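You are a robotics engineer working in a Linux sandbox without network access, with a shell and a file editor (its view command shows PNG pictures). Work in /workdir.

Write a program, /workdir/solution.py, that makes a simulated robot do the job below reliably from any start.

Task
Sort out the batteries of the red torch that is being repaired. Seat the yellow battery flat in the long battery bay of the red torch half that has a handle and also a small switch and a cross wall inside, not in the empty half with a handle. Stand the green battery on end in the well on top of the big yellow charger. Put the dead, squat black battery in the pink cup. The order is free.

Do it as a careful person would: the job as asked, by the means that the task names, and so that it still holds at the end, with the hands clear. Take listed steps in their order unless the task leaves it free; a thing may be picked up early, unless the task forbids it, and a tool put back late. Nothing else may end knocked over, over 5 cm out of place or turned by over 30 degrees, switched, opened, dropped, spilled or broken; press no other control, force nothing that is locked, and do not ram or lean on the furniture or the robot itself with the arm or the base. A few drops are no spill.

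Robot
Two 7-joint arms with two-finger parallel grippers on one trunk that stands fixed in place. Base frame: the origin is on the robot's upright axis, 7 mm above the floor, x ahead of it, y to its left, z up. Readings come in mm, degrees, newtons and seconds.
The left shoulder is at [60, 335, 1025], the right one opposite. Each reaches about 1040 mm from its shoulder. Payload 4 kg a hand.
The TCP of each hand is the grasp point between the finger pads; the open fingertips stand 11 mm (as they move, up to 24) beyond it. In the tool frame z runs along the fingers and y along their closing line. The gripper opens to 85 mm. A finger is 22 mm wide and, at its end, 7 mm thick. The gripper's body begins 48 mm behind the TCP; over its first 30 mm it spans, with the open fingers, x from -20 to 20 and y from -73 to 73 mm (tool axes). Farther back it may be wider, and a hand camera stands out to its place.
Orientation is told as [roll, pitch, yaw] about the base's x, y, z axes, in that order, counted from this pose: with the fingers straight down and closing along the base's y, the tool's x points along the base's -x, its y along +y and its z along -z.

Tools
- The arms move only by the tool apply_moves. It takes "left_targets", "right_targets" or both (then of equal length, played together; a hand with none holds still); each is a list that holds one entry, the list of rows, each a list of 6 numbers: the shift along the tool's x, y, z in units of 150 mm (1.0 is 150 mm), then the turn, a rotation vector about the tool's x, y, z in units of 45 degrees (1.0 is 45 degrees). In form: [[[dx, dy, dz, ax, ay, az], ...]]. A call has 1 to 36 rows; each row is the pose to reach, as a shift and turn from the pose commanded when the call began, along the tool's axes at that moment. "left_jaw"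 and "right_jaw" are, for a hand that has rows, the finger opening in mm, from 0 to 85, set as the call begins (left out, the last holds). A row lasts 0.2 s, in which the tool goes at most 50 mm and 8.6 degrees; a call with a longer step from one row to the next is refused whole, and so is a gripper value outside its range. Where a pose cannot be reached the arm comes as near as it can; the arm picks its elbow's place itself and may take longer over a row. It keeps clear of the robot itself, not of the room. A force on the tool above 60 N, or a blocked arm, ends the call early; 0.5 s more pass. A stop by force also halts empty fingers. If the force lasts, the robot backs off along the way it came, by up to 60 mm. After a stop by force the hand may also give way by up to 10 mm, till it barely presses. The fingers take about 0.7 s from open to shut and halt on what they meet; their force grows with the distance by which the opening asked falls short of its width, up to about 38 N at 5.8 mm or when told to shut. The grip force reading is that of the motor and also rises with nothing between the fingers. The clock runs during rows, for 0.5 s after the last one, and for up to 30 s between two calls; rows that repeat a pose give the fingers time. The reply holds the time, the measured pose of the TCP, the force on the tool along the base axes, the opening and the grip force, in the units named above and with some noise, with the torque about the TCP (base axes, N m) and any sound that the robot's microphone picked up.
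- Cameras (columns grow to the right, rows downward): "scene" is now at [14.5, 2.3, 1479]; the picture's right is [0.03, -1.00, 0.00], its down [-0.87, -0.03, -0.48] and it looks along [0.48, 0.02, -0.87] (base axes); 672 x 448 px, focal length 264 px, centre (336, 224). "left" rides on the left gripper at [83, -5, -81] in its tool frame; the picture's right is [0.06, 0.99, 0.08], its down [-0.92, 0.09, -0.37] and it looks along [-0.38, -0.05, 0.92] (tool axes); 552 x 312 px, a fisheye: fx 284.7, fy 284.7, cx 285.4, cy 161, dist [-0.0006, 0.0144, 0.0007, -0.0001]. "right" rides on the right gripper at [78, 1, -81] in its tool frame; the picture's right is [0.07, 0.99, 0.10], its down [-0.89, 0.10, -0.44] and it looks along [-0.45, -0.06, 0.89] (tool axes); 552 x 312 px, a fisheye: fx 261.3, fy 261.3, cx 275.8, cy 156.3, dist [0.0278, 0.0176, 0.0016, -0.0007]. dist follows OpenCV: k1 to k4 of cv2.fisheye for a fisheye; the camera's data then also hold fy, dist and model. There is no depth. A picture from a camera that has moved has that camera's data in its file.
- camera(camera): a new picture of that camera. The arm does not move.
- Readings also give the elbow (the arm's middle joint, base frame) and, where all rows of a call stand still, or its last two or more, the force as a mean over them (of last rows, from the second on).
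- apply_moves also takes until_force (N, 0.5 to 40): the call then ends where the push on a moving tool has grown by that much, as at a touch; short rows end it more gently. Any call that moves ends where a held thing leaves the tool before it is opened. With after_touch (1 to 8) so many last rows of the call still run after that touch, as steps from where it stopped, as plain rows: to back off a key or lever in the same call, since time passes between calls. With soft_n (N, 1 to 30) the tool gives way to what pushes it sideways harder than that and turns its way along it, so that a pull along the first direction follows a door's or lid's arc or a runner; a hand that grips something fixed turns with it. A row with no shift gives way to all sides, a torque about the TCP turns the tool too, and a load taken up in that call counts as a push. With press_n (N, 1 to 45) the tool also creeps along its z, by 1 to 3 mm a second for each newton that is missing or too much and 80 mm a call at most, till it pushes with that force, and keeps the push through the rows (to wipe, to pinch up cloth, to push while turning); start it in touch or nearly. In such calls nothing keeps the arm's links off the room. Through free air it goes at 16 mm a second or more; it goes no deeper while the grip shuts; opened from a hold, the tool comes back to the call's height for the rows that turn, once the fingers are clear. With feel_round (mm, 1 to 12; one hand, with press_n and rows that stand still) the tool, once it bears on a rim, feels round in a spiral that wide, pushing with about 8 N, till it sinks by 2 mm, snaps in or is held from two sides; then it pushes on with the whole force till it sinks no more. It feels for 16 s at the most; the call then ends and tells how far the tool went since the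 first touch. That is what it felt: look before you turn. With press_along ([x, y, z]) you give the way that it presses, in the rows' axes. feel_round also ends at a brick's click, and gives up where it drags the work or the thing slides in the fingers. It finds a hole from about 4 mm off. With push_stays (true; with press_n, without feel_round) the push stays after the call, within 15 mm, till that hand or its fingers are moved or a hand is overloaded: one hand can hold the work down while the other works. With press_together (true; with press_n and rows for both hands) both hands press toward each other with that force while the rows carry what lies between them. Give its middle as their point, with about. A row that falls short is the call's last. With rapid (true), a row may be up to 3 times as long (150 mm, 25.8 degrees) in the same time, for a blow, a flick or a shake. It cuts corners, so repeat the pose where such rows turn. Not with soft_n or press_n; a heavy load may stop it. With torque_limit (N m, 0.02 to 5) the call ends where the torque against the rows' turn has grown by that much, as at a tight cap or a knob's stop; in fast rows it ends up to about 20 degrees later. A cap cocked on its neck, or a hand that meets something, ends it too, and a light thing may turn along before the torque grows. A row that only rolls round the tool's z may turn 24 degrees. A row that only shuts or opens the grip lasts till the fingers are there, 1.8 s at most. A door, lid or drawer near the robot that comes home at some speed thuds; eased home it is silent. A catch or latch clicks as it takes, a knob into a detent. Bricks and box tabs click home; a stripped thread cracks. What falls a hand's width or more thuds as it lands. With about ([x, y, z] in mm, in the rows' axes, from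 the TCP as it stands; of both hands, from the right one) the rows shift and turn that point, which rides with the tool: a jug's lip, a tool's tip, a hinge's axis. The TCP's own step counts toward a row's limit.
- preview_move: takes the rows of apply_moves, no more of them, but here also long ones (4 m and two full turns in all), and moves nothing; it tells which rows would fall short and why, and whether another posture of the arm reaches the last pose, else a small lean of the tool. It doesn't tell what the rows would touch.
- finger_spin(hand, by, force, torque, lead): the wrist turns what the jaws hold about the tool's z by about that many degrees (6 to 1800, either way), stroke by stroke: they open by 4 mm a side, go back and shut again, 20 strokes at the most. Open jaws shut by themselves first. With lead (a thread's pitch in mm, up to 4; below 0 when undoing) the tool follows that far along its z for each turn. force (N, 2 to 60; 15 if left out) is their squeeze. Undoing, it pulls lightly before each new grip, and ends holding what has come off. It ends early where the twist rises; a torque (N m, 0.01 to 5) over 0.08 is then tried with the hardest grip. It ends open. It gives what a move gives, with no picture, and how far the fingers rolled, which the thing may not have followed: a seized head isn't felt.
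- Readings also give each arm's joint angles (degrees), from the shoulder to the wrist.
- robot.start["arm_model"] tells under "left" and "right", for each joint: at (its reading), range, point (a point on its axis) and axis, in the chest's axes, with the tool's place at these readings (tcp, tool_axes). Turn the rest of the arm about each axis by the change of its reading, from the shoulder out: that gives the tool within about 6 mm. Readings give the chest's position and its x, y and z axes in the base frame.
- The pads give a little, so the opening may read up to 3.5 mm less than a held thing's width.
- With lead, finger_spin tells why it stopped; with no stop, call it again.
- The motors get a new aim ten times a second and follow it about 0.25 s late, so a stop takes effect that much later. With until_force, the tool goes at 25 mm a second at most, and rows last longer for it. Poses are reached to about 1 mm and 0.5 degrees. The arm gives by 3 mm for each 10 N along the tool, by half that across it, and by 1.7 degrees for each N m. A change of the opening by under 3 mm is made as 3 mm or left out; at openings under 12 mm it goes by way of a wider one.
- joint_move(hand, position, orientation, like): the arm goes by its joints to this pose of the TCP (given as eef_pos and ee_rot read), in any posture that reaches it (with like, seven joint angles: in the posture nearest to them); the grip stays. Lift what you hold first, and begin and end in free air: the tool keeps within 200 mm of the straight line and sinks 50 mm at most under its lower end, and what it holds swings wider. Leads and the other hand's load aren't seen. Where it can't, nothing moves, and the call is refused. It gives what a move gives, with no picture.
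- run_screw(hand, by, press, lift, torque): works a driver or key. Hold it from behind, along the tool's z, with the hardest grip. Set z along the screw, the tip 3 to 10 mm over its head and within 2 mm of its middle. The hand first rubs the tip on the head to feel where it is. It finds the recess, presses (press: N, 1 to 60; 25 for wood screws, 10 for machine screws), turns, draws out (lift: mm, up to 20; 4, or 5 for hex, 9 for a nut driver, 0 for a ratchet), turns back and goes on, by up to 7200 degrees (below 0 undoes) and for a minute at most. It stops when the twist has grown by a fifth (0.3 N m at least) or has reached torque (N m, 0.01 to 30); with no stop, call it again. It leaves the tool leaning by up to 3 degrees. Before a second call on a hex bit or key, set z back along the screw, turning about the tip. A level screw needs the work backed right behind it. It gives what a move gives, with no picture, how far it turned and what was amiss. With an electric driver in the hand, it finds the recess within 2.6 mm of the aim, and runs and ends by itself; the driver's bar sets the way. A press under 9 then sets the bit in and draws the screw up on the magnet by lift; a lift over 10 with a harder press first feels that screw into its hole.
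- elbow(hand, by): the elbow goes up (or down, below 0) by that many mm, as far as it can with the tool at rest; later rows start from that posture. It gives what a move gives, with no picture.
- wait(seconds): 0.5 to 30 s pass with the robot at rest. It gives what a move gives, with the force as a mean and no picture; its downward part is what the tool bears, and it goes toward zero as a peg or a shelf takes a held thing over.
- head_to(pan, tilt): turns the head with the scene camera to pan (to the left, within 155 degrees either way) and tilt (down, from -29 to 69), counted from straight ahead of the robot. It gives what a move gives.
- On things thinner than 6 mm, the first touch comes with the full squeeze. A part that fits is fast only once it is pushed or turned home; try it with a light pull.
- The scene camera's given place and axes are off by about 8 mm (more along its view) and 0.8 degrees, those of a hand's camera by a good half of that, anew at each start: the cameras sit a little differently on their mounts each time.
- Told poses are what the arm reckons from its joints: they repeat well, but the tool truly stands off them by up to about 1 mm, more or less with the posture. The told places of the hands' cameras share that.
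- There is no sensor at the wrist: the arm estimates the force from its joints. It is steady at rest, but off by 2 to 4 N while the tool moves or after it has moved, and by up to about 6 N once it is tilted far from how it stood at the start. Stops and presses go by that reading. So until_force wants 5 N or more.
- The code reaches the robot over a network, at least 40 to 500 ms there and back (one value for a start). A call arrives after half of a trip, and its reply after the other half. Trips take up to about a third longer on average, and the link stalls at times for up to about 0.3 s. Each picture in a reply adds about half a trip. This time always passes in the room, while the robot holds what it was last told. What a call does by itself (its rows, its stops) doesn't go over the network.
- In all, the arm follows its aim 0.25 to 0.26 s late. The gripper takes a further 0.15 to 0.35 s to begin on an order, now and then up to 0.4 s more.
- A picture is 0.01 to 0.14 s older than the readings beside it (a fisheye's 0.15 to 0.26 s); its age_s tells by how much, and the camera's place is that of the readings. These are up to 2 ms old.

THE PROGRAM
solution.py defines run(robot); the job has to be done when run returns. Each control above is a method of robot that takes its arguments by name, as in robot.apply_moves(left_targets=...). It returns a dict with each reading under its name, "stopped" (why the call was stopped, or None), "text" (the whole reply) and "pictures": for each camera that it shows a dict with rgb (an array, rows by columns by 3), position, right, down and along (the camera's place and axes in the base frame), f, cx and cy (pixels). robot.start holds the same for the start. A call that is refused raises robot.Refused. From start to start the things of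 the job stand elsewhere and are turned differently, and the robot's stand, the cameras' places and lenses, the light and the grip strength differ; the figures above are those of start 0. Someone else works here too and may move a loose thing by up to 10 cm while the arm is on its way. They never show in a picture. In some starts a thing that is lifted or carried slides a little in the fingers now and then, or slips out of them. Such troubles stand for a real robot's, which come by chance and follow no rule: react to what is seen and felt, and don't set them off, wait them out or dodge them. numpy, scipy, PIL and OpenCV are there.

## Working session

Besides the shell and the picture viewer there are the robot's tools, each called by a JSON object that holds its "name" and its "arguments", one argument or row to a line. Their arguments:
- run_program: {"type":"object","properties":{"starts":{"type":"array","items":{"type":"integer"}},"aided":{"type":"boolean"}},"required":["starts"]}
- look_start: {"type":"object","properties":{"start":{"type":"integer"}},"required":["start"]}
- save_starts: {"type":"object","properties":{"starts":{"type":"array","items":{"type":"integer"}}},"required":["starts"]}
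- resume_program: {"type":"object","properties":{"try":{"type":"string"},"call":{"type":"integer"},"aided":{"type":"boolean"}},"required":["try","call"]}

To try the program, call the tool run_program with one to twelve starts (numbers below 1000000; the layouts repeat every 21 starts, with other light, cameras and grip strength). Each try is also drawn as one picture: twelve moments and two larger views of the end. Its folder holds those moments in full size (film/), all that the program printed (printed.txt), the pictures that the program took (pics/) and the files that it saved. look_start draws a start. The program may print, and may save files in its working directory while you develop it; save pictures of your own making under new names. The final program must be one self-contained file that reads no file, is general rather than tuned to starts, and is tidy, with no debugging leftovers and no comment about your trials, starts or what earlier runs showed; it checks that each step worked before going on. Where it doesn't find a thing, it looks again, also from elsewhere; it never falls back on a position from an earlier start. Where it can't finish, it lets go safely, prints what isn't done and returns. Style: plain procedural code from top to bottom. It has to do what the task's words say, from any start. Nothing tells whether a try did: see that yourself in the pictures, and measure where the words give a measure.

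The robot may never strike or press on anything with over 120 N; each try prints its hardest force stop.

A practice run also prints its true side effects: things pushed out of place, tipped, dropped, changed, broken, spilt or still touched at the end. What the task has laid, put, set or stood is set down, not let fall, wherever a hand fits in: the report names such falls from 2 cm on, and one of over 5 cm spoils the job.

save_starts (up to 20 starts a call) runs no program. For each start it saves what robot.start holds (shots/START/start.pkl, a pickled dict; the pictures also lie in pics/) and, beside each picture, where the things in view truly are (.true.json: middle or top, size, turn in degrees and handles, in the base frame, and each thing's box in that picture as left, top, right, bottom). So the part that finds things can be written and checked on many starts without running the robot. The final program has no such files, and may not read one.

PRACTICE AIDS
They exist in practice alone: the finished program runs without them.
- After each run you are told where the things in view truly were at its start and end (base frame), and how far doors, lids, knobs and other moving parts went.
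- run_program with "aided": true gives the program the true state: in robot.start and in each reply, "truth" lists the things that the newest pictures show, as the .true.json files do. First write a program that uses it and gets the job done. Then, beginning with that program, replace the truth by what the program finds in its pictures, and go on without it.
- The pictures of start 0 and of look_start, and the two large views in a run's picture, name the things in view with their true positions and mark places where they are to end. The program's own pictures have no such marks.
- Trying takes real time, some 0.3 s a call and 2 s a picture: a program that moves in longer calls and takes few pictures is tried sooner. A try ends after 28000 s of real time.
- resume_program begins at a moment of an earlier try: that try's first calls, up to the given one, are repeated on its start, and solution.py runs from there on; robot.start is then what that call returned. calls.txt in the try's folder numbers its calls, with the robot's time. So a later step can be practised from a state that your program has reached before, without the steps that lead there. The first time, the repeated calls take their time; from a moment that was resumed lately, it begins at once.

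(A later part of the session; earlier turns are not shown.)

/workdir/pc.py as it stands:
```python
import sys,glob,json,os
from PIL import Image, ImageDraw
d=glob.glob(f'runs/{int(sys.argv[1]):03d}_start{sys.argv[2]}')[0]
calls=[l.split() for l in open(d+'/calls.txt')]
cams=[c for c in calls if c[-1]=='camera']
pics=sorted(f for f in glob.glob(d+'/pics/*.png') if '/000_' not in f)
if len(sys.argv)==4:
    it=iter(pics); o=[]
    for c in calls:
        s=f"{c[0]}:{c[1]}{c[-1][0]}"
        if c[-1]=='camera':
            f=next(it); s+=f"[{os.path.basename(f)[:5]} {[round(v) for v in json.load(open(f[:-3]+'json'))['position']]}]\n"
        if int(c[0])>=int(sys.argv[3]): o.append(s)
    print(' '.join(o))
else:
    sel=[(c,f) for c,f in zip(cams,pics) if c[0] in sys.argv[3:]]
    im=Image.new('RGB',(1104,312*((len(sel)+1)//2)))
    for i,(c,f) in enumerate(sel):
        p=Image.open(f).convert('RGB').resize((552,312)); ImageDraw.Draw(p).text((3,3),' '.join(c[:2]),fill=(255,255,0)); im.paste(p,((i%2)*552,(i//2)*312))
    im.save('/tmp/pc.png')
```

```bash
cd /workdir; python3 pc.py 33 102 251 254 257 268; cp /tmp/pc.png /tmp/pc102.png; python3 pc.py 33 96 204 212 222 228 234 242; cp /tmp/pc.png /tmp/pc96.png; cat src/b_motion.py
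```

```text
# ---------------------------------------------------------------- moving the arms

HANDS = ("left", "right")
SHOULDERS = {"left": np.array([60.0, 335.0, 1025.0]), "right": np.array([60.0, -335.0, 1025.0])}
SIDES = {"left": 1, "right": -1}
UPPER_ARM, FOREARM, HAND_LENGTH = 421, 314, 310
UPRIGHT = turn("x", 180)  # fingers down, camera toward +x
TRAVEL_HEIGHT = 135  # over the bench; the tallest things on it are lower
ROUGH_BENCH = 760.0  # only aims the first views, from which the bench's height is then measured


def tool_pose(job, hand):
    reply = job["reply"]
    return shift(*reply[hand + "_eef_pos"]) @ turn("xyz", reply[hand + "_ee_rot"]) @ turn("y", 180)


def opening_of(job, hand):
    return job["reply"][hand + "_grip_width"]


def hand_points(opening):
    """Points on the outside of fingers, linkage, body, camera and wrist, in the tool frame."""
    tip, pad = fingertip(opening), opening / 2
    rings = [(11, pad + 7, tip), (11, pad + 14, tip - 18), (14, pad + 22, tip - 36), (18, pad + 32, tip - 52),
             (20, 72, -80), (37, 37, -110), (45, 35, -150), (45, 35, -210), (48, 48, -310)]
    rings = np.vstack([rings, np.add(rings[1:], rings[:-1]) / 2])
    bulges = [(x, y, z) for x, z in ((-52, -85), (60, -95), (93, -84), (100, -107)) for y in (-16, 16)]
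    return np.vstack([rings * (i, j, 1) for i in (-1, 1) for j in (-1, 1)] + [bulges])


def moving_points(job, hand):
    """The hand's points together with those of the battery in it."""
    points = hand_points(opening_of(job, hand))
    if hand in job["held"]:
        name, hold = job["held"][hand]
        points = np.vstack([points, carry(hold, corners(*SHAPES[name]["bounds"]))])
    return points


def pose_at(hand, joints):
    """The tool pose at these joint angles."""
    j = np.multiply(joints, [-SIDES[hand], 1, SIDES[hand], 1, SIDES[hand], 1, SIDES[hand]])
    elbow = shift(*SHOULDERS[hand]) @ turn("ZYZ", j[:3]) @ shift(z=UPPER_ARM) @ turn("y", j[3])
    return elbow @ shift(z=FOREARM) @ turn("ZYZ", j[4:] + (0, 0, 180)) @ shift(z=HAND_LENGTH)


def joints_for(hand, pose, twist):
    """Joint angles with the elbow up and the upper arm so far twisted that reach the pose, or point toward it."""
    side = SIDES[hand]
    wrist = pose[:3, 3] - HAND_LENGTH * pose[:3, 2] - SHOULDERS[hand]
    bend = np.arccos(np.clip((wrist @ wrist - UPPER_ARM ** 2 - FOREARM ** 2) / (2 * UPPER_ARM * FOREARM), -1, 1))
    ahead, aside = FOREARM * np.sin(bend) * np.array([np.cos(np.radians(twist)), side * np.sin(np.radians(twist))])
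    out = np.sqrt(max(0, wrist[:2] @ wrist[:2] - aside ** 2))
    yaw = heading(wrist) - heading((out, aside))
    lean = heading((wrist[2], out)) - heading((UPPER_ARM + FOREARM * np.cos(bend), ahead))
    axes = (turn("ZYZ", [yaw, lean, side * twist]) @ turn("y", np.degrees(bend))).T @ pose
    return np.array([-side * yaw, lean, twist, np.degrees(bend), side * heading(axes[:, 2]),
                     heading((axes[2, 2], norm(axes[:2, 2]))), -side * heading(axes[2])])


def strain(hand, tool, rise):
    """A cost for coming down this far to a tool pose near the limits of the arm, and the best twist for it."""
    options = []
    for twist in (0, 20, -20, 40, -40):
        low, high = joints_for(hand, tool, twist), joints_for(hand, shift(z=rise) @ tool, twist)
        cost = (twist / 35) ** 2 + max(0, abs(high - low).max() / 30 - 1) ** 2
        for _, _, _, bend, first, middle, last in (abs(low), abs(high)):
            beyond = ((50 - bend) / 15, (bend - 125) / 8, (middle - 95) / 10, (30 - middle) / 10,
                      (first - 110) / 25, (last - 130) / 25)
            cost += sum(max(0, b) ** 2 for b in beyond) / 2 + last / 400
            if not 16 < bend < 141 or middle > 114 or max(first, last) > 170:
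                cost = np.inf
        options.append((cost, twist))
        if cost < 0.5:
            break
    return min(options, key=lambda option: option[0])


def between(a, b, shares):
    """Poses on the straight way from a to b."""
    swing = np.radians(rotvec(inv(a) @ b))
    poses = [shift(*(s * (b - a)[:3, 3])) @ a for s in shares]
    for pose, s in zip(poses, shares):
        pose[:3, :3] = a[:3, :3] @ cv2.Rodrigues(s * swing)[0]
    return poses


def note_arrival(job, hand, goal):
    """Keeps track of the pose that the hand is told to hold. True if it came to the goal."""
    reached = tool_pose(job, hand)
    distance, angle = apart(goal, reached)
    arrived = not job["reply"]["stopped"] and distance < 8 and angle < 3
    job["aim"][hand] = between(goal, reached, [0.4 if distance < 1.5 else 0.8])[0] if arrived else reached
    return arrived


def follow(job, hand, poses, **options):
    steps = [inv(job["aim"][hand]) @ pose for pose in poses]
    options[hand + "_targets"] = [[np.r_[step[:3, 3] / 150, rotvec(step) / 45].tolist() for step in steps]]
    job["reply"] = job["robot"].apply_moves(**options)
    return note_arrival(job, hand, poses[-1])


def go(job, hand, goal, step=30):
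    """A straight move that starts and stops gently."""
    distance, angle = apart(job["aim"][hand], goal)
    s = np.linspace(0, 1, min(35, int(1.5 * max(distance / step, angle / 8)) + 2))[1:]
    return follow(job, hand, between(job["aim"][hand], goal, s * s * (3 - 2 * s)) + [goal])


def creep(job, hand, goal, force):
    """Goes slowly to the goal. False if the hand or its load meets something on the way."""
    distance, angle = apart(job["aim"][hand], goal)
    shares = np.linspace(0, 1, min(37, int(max(distance / 3, angle / 1.5)) + 2))[1:]
    return follow(job, hand, between(job["aim"][hand], goal, shares), until_force=force)


def set_jaw(job, hand, opening):
    return follow(job, hand, [job["aim"][hand]] * 5, **{hand + "_jaw": float(opening)})


def raised(pose, points, z):
    """The pose, lifted till none of the points that ride on it is under z."""
    return shift(z=max(0, z - carry(pose, points)[:, 2].min())) @ pose


def waypoints(hand, start, end, points, z, depth=3):
    """Joint angles to pass on the way, so that the tool keeps near the straight line and above z."""
    def lowest(joints):
        return carry(pose_at(hand, joints), points)[:, 2].min()

    mean = (start + end) / 2
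    middle = pose_at(hand, mean)
    middle[:, 3] = (pose_at(hand, start) + pose_at(hand, end))[:, 3] / 2
    straight = apart(pose_at(hand, mean), middle)[0] < 50
    if depth == 0 or (straight and min(map(lowest, np.linspace(start, end, 7)[1:-1])) > z - 10):
        return []
    joints = mean + wrap(joints_for(hand, raised(middle, points, z), mean[2]) - mean)
    joints[3:] = np.clip(joints[3:], (20, -170, 5, -170), (140, 170, 112, 170))
    while lowest(joints) < z - 3 and joints[1] > 0:
        joints[1] -= 0.5
    return (waypoints(hand, start, joints, points, z, depth - 1) + [joints]
            + waypoints(hand, joints, end, points, z, depth - 1))


def joints_of(job, hand):
    return np.array(job["reply"][hand + "_joint angles"])


def swing(job, hand, goal, joints):
    """Goes to the goal in this posture; if the robot refuses that, by straight moves along the same way."""
    angles = Rotation.from_matrix((goal @ turn("y", 180))[:3, :3]).as_euler("xyz", degrees=True)
    try:
        job["reply"] = job["robot"].joint_move(hand=hand, position=goal[:3, 3].tolist(), orientation=angles.tolist(),
                                               like=joints.tolist())
    except job["robot"].Refused:
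        start = joints_of(job, hand)
        stops = np.linspace(start, joints, int(abs(joints - start).max() / 40) + 2)[1:-1]
        return all(go(job, hand, stop) for stop in [pose_at(hand, stop) for stop in stops] + [goal])
    return note_arrival(job, hand, goal)


def cross(job, hand, goal, height, jaw=None):
    """Rises, sets the jaws, swings over to the goal with hand and load this high above the bench, and sinks."""
    z = job["bench"] + height
    first = raised(job["aim"][hand], moving_points(job, hand), z)
    if first[2, 3] > job["aim"][hand][2, 3] + 3 and not go(job, hand, first) and job["reply"]["stopped"]:
        return False
    if jaw is not None and abs(jaw - opening_of(job, hand)) > 3:
        set_jaw(job, hand, jaw)
    points = moving_points(job, hand)
    last = raised(goal, points, z)
    rise = last[2, 3] - goal[2, 3]
    end = joints_for(hand, last, strain(hand, goal, rise)[1])
    for joints in waypoints(hand, joints_of(job, hand), end, points, z):
        if not swing(job, hand, pose_at(hand, joints), joints) and job["reply"]["stopped"]:
            return False
    return swing(job, hand, last, end) and (rise < 1 or creep(job, hand, goal, 12))


def park(job, hand):
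    """Takes a hand up and aside, out of the view of the head camera."""
    cross(job, hand, shift(380, 500 * SIDES[hand], 1190) @ UPRIGHT, TRAVEL_HEIGHT)
    job["at work"].discard(hand)


def travel(job, hand, goal, height=TRAVEL_HEIGHT, jaw=None):
    """Moves a hand across the bench, after taking the other one out of its way."""
    for other in job["at work"] - {hand}:
        park(job, other)
    job["at work"].add(hand)
    return cross(job, hand, goal, height, jaw)


# ---------------------------------------------------------------- looking round

def take_picture(job, camera):
    job["reply"] = job["robot"].wait(seconds=0.7)
    pic = develop(job["robot"].camera(camera=camera)["pictures"][camera], job["fix"][camera])
    if camera in HANDS:
        hide_fingers(pic, tool_pose(job, camera), opening_of(job, camera))
    return pic


def hide_load(job, hand, pic):
    if hand in job["held"]:
        name, hold = job["held"][hand]
        half = SHAPES[name]["half"] + 2.5
        paint(pic["open"], project(pic, patch(tool_pose(job, hand) @ hold, -half, half)), 0)


def view_pose(hand, spot, height, aside=0.0, yaw=0.0, tilt=-19.0):
    """A tool pose from which the hand's camera, this high over the spot, has the spot in view."""
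    facing = shift(*spot) @ turn("z", heading(spot - SHOULDERS[hand]) + yaw)
    camera = facing @ shift(height * np.tan(np.radians(tilt + 19)), aside, height)
    return camera @ turn("y", tilt) @ UPRIGHT @ shift(-80, 0, 81)


def view_spot(job, hand, spot, height):
    """Two pictures from above, from the left and the right of a spot; wider apart to see past a load."""
    spot = np.array([spot[0], spot[1], job["bench"]])
    aside, height = (130, height + 70) if hand in job["held"] else (45, height)
    pics = []
    for side in (1, -1):
        travel(job, hand, view_pose(hand, spot, height, side * aside), jaw=None if hand in job["held"] else 85)
        pics.append(take_picture(job, hand))
        hide_load(job, hand, pics[-1])
    return pics


def view_scene(job, pan=0.0):
    for hand in sorted(job["at work"] - set(job["held"])):
        park(job, hand)
    job["reply"] = job["robot"].head_to(pan=pan, tilt=50.0)
    return take_picture(job, "scene")


def find_bench(job):
    """Finds the bench in the head camera's picture, as a grid of points and the bare ones among them."""
    scene, grid = job["scene"], plan_grid((700, 0), job["bench"], 1200, 8)
    pale = (resample(likeness(scene, "bench"), project(scene, grid)) > 0.5) & (grid[..., 0] > 300)
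    middle = (abs(grid[..., 0] - 700) < 150) & (abs(grid[..., 1]) < 500)
    labels = cv2.connectedComponents(binary_opening(pale, np.ones((3, 3))).astype(np.uint8))[1]
    votes = np.bincount(labels[middle], minlength=2)
    bare = np.isin(labels, 1 + np.flatnonzero(votes[1:] >= 0.1 * votes[1:].max()))
    tone = resample(cv2.GaussianBlur(scene["rgb"], (0, 0), 1), project(scene, grid))
    tone /= np.median(tone[pale & middle], 0)
    bare = binary_opening(bare & (tone[..., 2] > 0.88 * tone[..., 0]), np.ones((3, 3)))  # a pale floor is browner
    job["outline"] = cv2.convexHull(grid[bare][:, :2].astype(np.float32))
    return grid, bare


def calibrate(job):
    """Views a bare part of the bench from all sides with each hand, to learn its height and the cameras' mounts."""
    sides = [(-50, 0, -19), (50, 0, -19), (0, 85, -48), (0, 85, -19), (0, 70, 8),
             (0, -70, 8), (0, -85, -19), (0, -85, -48)]
    grid, bare = find_bench(job)
    bareness = cv2.GaussianBlur(cv2.erode(bare.astype(np.float32), np.ones((3, 3))), (0, 0), 10)
    views = [[], []]
    for _ in range(2):
        for hand, pics in zip(HANDS, views):
            ahead, aside = np.moveaxis(grid - SHOULDERS[hand], 2, 0)[:2]
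            handy = (abs(np.hypot(ahead, aside) - 590) < 50) & (abs(aside) < 250)
            spot = grid[handy][bareness[handy].argmax()]
            bareness[norm(grid - spot, axis=2) < 100] = 0
            for side in sides:
                travel(job, hand, view_pose(hand, spot, 270, *side), TRAVEL_HEIGHT + 15)
                pics.append(take_picture(job, hand))
        job["bench"], matches = solve_mounts(views, rough_bench_height([pics[:2] for pics in views]))
        if matches > 150:
            job["survey"] = views[0] + views[1] + [job["scene"]]
            return True
    return False


def map_clutter(job, pics):
    """Finds, over each spot of the bench that no known thing takes, the level above which it was seen to be free."""
    grid, bare = find_bench(job)
    inside = np.zeros(bare.shape, np.uint8)
    paint(inside, np.argwhere(bare)[:, ::-1], 1)
    inside = cv2.erode(inside, np.ones((11, 11), np.uint8))
    for name, thing in job["things"].items():
        low, high = SHAPES[name]["bounds"]
        paint(inside, (carry(thing["pose"], corners(np.subtract(low, 8), np.add(high, 8))) - grid[0, 0])[:, :2] / 8, 0)
    clear = [cv2.erode(likeness(pic, "bench") * pic["open"], np.ones((2, 2), np.uint8)) for pic in pics]
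    heights = np.zeros(bare.shape, np.float32)
    for level in range(10, 120, 10):
        free = sum(resample(image, project(pic, grid + (0, 0, level))) for pic, image in zip(pics, clear))
        heights[(free < 1.2) & (inside > 0) & (heights == level - 10)] = level
    margins = [cv2.getStructuringElement(cv2.MORPH_ELLIPSE, (size, size)) for size in (1, 3, 5, 7)]
    job["heights"] = np.dstack([cv2.dilate(heights, margin) for margin in margins])
    job["heights origin"] = grid[0, 0, :2]


def on_bench(job, point):
    """How far a point lies inside the bench's outline."""
    return cv2.pointPolygonTest(job["outline"], (float(point[0]), float(point[1])), True)


def depth_in(job, name, points):
    """How far each point lies inside the box round a known thing."""
    low, high = SHAPES[name]["bounds"]
    local = carry(job["things"][name]["inverse"], points)
    return np.minimum(local - low, high - local).min(1)


def crowding(job, points, but):
    """A cost for points that reach into known things, or come near room that was not seen to be free."""
    heights = resample(job["heights"], ((points[:, :2] - job["heights origin"]) / 8)[None])[0]
    cost = np.clip(heights + job["bench"] - points[:, 2:], 0, 40).mean(1).sum() / 40
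    cost += 5 * np.clip(job["bench"] + 3 - points[:, 2], 0, 10).sum()
    return cost + sum(np.clip(depth_in(job, name, points) + 3, 0, 10).sum() for name in job["things"] if name != but)


def face_right_way(pics, name, pose):
    """Of the poses that give the same outline, the one that puts cap, terminals or well where they are seen."""
    if name == "charger":
        options = [pose @ shift(-5, -25) @ turn("z", yaw) @ shift(5, 25) for yaw in (0, 180)]
        merits = [-brightness_at(pics, patch(p, (-14, -21, 75), (14, 21, 75))) for p in options]
    elif name == "black battery" and abs(pose[2, 2]) > 0.7:
        options = [pose @ turn("z", yaw) for yaw in (0, 90, 180, 270)]
        merits = [colour_at(pics, "red", patch(p, (12, 12, 17), (17, 18, 17))) for p in options]
    elif name in ("green battery", "yellow battery") and abs(pose[2, 0]) < 0.7:
        axis = "z" if abs(pose[2, 2]) > abs(pose[2, 1]) else "y"
        options = [pose, pose @ shift(-16.6) @ turn(axis, 180)]
        caps = [patch(p, (34, -15, -12), (41, 15, 12)) for p in options]
        caps = [cap[cap[:, 2] >= np.percentile(cap[:, 2], 85) - 0.01] for cap in caps]
        merits = [colour_at(pics, "black", cap) - brightness_at(pics, cap) for cap in caps]
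    else:
        return pose
    return options[np.argmax(np.nan_to_num(merits, nan=-0.5))]


def is_right_thing(job, pics, name, pose):
    """Tells the torch half with the switch from the empty one, and other batteries from parts of the charger."""
    if name == "torch":
        return colour_at(pics, "red", patch(pose, (82, -9, 20), (90, -1, 20))) < 0.5
    if name in ("yellow battery", "black battery") and "charger" in job["things"]:
        return depth_in(job, "charger", pose[None, :3, 3])[0] < 0
    return True


def recognise(job, pics, name, spot, guess=None):
    """The best fit of the thing near a spot: how good it is, its pose and its scale."""
    levels = [job["bench"]]
    if name == "green battery" and norm(job["things"]["charger"]["pose"][:2, 3] - spot[:2]) < 130:
        levels.append(job["bench"] + 75)
    starts = [match for pic in pics for level in levels for match in outline_matches(pic, name, level, spot, 130, 3)]
    starts = sorted(starts, key=lambda entry: -entry[0])
    starts = [entry for entry in starts if entry[0] > 0.35 and on_bench(job, entry[1][:, 3]) > -15][:6]
    if guess is not None:
        starts.append((0.6, guess))
    best = 0.0, None, 1.0
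    for cover, start in starts:
        pose, _, _ = fit_edges(pics, name, start, [10, 10, 0, 0, 0, 10, 0])
        pose = face_right_way(pics, name, pose)
        pose, scale, hits = fit_edges(pics, name, pose, [5, 5, 0, 0, 0, 5, 1.5], search=4)
        share = share_of(hits)
        if share < 0.75 and "battery" in name and cover > 0.5:
            leaning, _, hits = fit_edges(pics, name, pose, [10, 10, 20, 25, 25, 10, 0], search=12)
            lowest = carry(leaning, SHAPES[name]["solids"][0])[:, 2].min()
            if share_of(hits) - 0.15 > share and lowest > job["bench"] - 4:
                pose, scale, share = face_right_way(pics, name, leaning), 1.0, share_of(hits) - 0.15
        merit = 0.7 * share + 0.3 * cover - 4 * max(0, abs(scale - 1) - 0.04)
        if merit > best[0] and is_right_thing(job, pics, name, pose):
            best = merit, pose, scale
    return best


def remember(job, name, pose, scale):
    job["things"][name] = {"pose": pose, "inverse": inv(pose), "scale": scale}


def spots_to_search(job, name, last):
    """Where the thing was last, then where the head camera sees its like, then the bench bit by bit."""
    def nearest_first(spots):
        spots = [spot for spot in spots if on_bench(job, spot) > -15
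                 and min(norm((spot - shoulder)[:2]) for shoulder in SHOULDERS.values()) < 830]
        return spots if last is None else sorted(spots, key=lambda spot: norm(spot - last[:3, 3]))

    if last is not None:
        yield last[:3, 3]
    for pan in (None, 0.0, 25.0, -25.0):
        scene = job["scene"] if pan is None else view_scene(job, pan)
        matches = outline_matches(scene, name, job["bench"], (600, 0), 850, 40 if name == "black battery" else 6)
        yield from nearest_first(pose[:3, 3] for cover, pose in matches if cover > 0.35)[:1 if pan is None else 6]
    yield from nearest_first(np.array([x, y, job["bench"]]) for x in (600, 760) for y in range(-700, 701, 200))


def locate(job, name):
    """Finds a thing and measures its pose from close by. False if it is nowhere to be seen."""
    last = job["things"].pop(name, {}).get("pose")
    height = 310 if name in ("charger", "cup") else 265
    searched, needed = [], 0.6
    for spot in spots_to_search(job, name, last):
        if any(norm(spot[:2] - old[:2]) < 50 for old in searched):
            continue
        for _ in range(2):
            searched.append(spot)
            hand = next(iter(job["held"]), "left" if spot[1] > 0 else "right")
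            pics = view_spot(job, hand, spot, height)
            merit, pose, scale = recognise(job, pics, name, spot, last)
            if merit < 0.3:
                break
            if merit > needed and norm(pose[:2, 3] - spot[:2]) < 70:
                remember(job, name, pose, scale)
                job["views"][name] = pics
                return True
            spot = pose[:3, 3]
        needed = 0.67 if name == "black battery" else 0.6  # many other things are black
    return False
```

View /tmp/pc102.png

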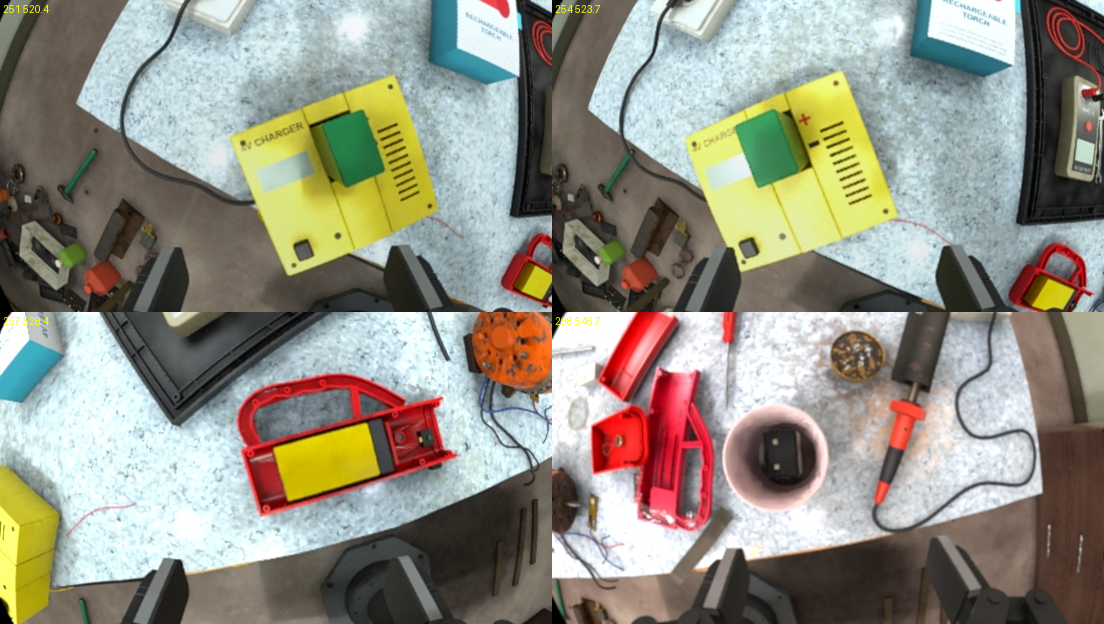

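View /tmp/pc96.png

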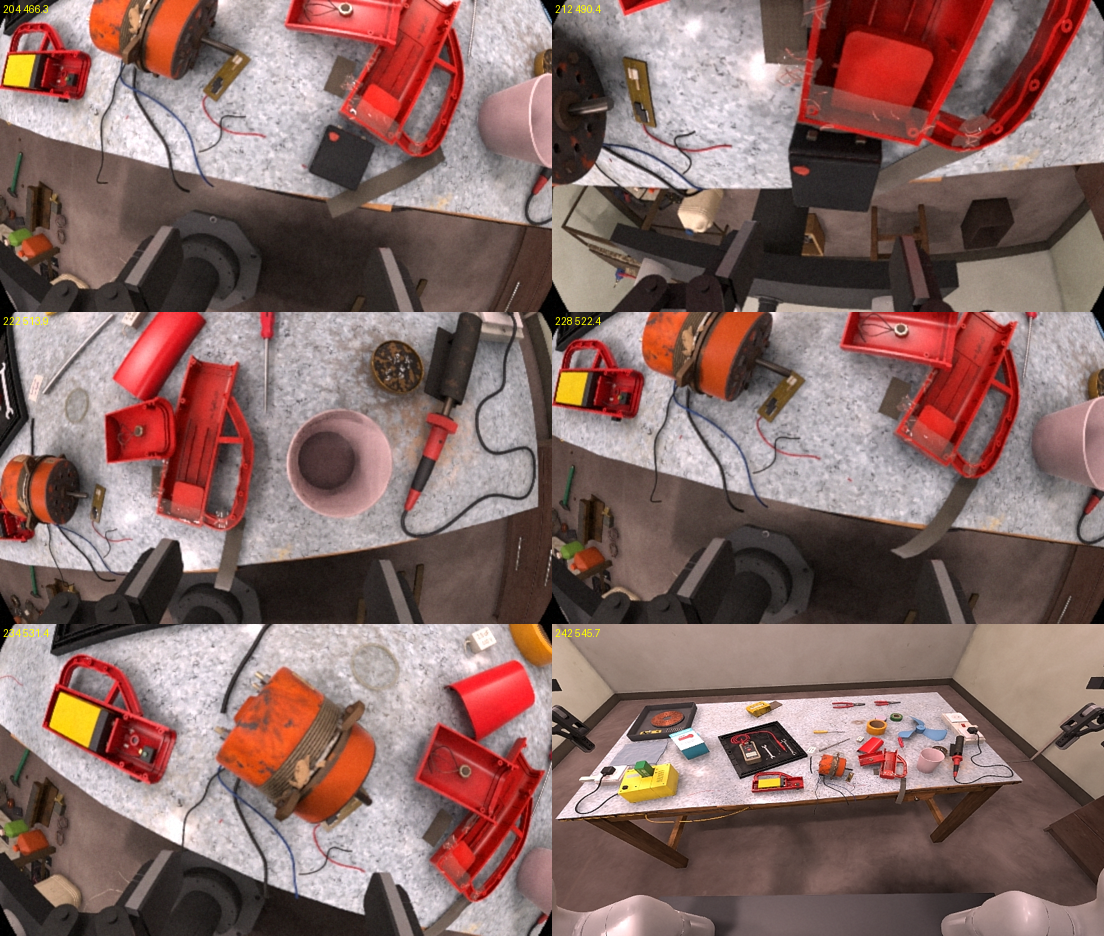

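```bash
cd /workdir; cmp solution.py runs/033_start96/solution.py && echo "same as tested"; python3 -m py_compile solution.py && echo compiles; grep -nE "truth|open\(|imwrite|imread|pickle|np\.(save|load)|time\.sleep|DEBUG|TODO" solution.py; grep -nE "^(import|from) " solution.py; grep -n "print(" solution.py; sed -n 212,220p runs/033_start96/calls.txt; for d in runs/033_start*; do echo "$d: $(grep -c '^Done' $d/printed.txt) done; $(grep slipped $d/printed.txt | tr '\n' ' ')"; done
```

```text
same as tested
compiles
5:import itertools
7:import cv2
8:import numpy as np
9:from scipy.ndimage import binary_opening
10:from scipy.optimize import least_squares
11:from scipy.spatial.transform import Rotation
1025:        print(f"The {plan['name']} slipped out of the fingers.")
1262:            print(f"The {target} is not to be found.")
1269:            print(f"The {name} is not to be found.")
1276:            print(f"No hand can take the {name} where it lies.")
1298:            print("The bench was not recognised.")
1302:        print("The robot refused a move:", refusal)
1304:        print("Done:" if done[name] else "Not done:", f"the {name} into the {target}.")
212 490.4 s camera
213 495.1 s apply_moves
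214 497.6 s apply_moves
215 499.2 s apply_moves
216 502.6 s joint_move
217 503.9 s wait
218 505.9 s apply_moves
219 508.7 s apply_moves
220 511.8 s joint_move
runs/033_start100: 3 done; The yellow battery slipped out of the fingers. 
runs/033_start101: 3 done; 
runs/033_start102: 3 done; 
runs/033_start103: 3 done; 
runs/033_start105: 3 done; 
runs/033_start107: 3 done; 
runs/033_start118: 3 done; 
runs/033_start94: 3 done; 
runs/033_start95: 3 done; 
runs/033_start96: 2 done; The yellow battery slipped out of the fingers. The black battery slipped out of the fingers. 
runs/033_start98: 3 done; The yellow battery slipped out of the fingers. 
runs/033_start99: 3 done; 
```

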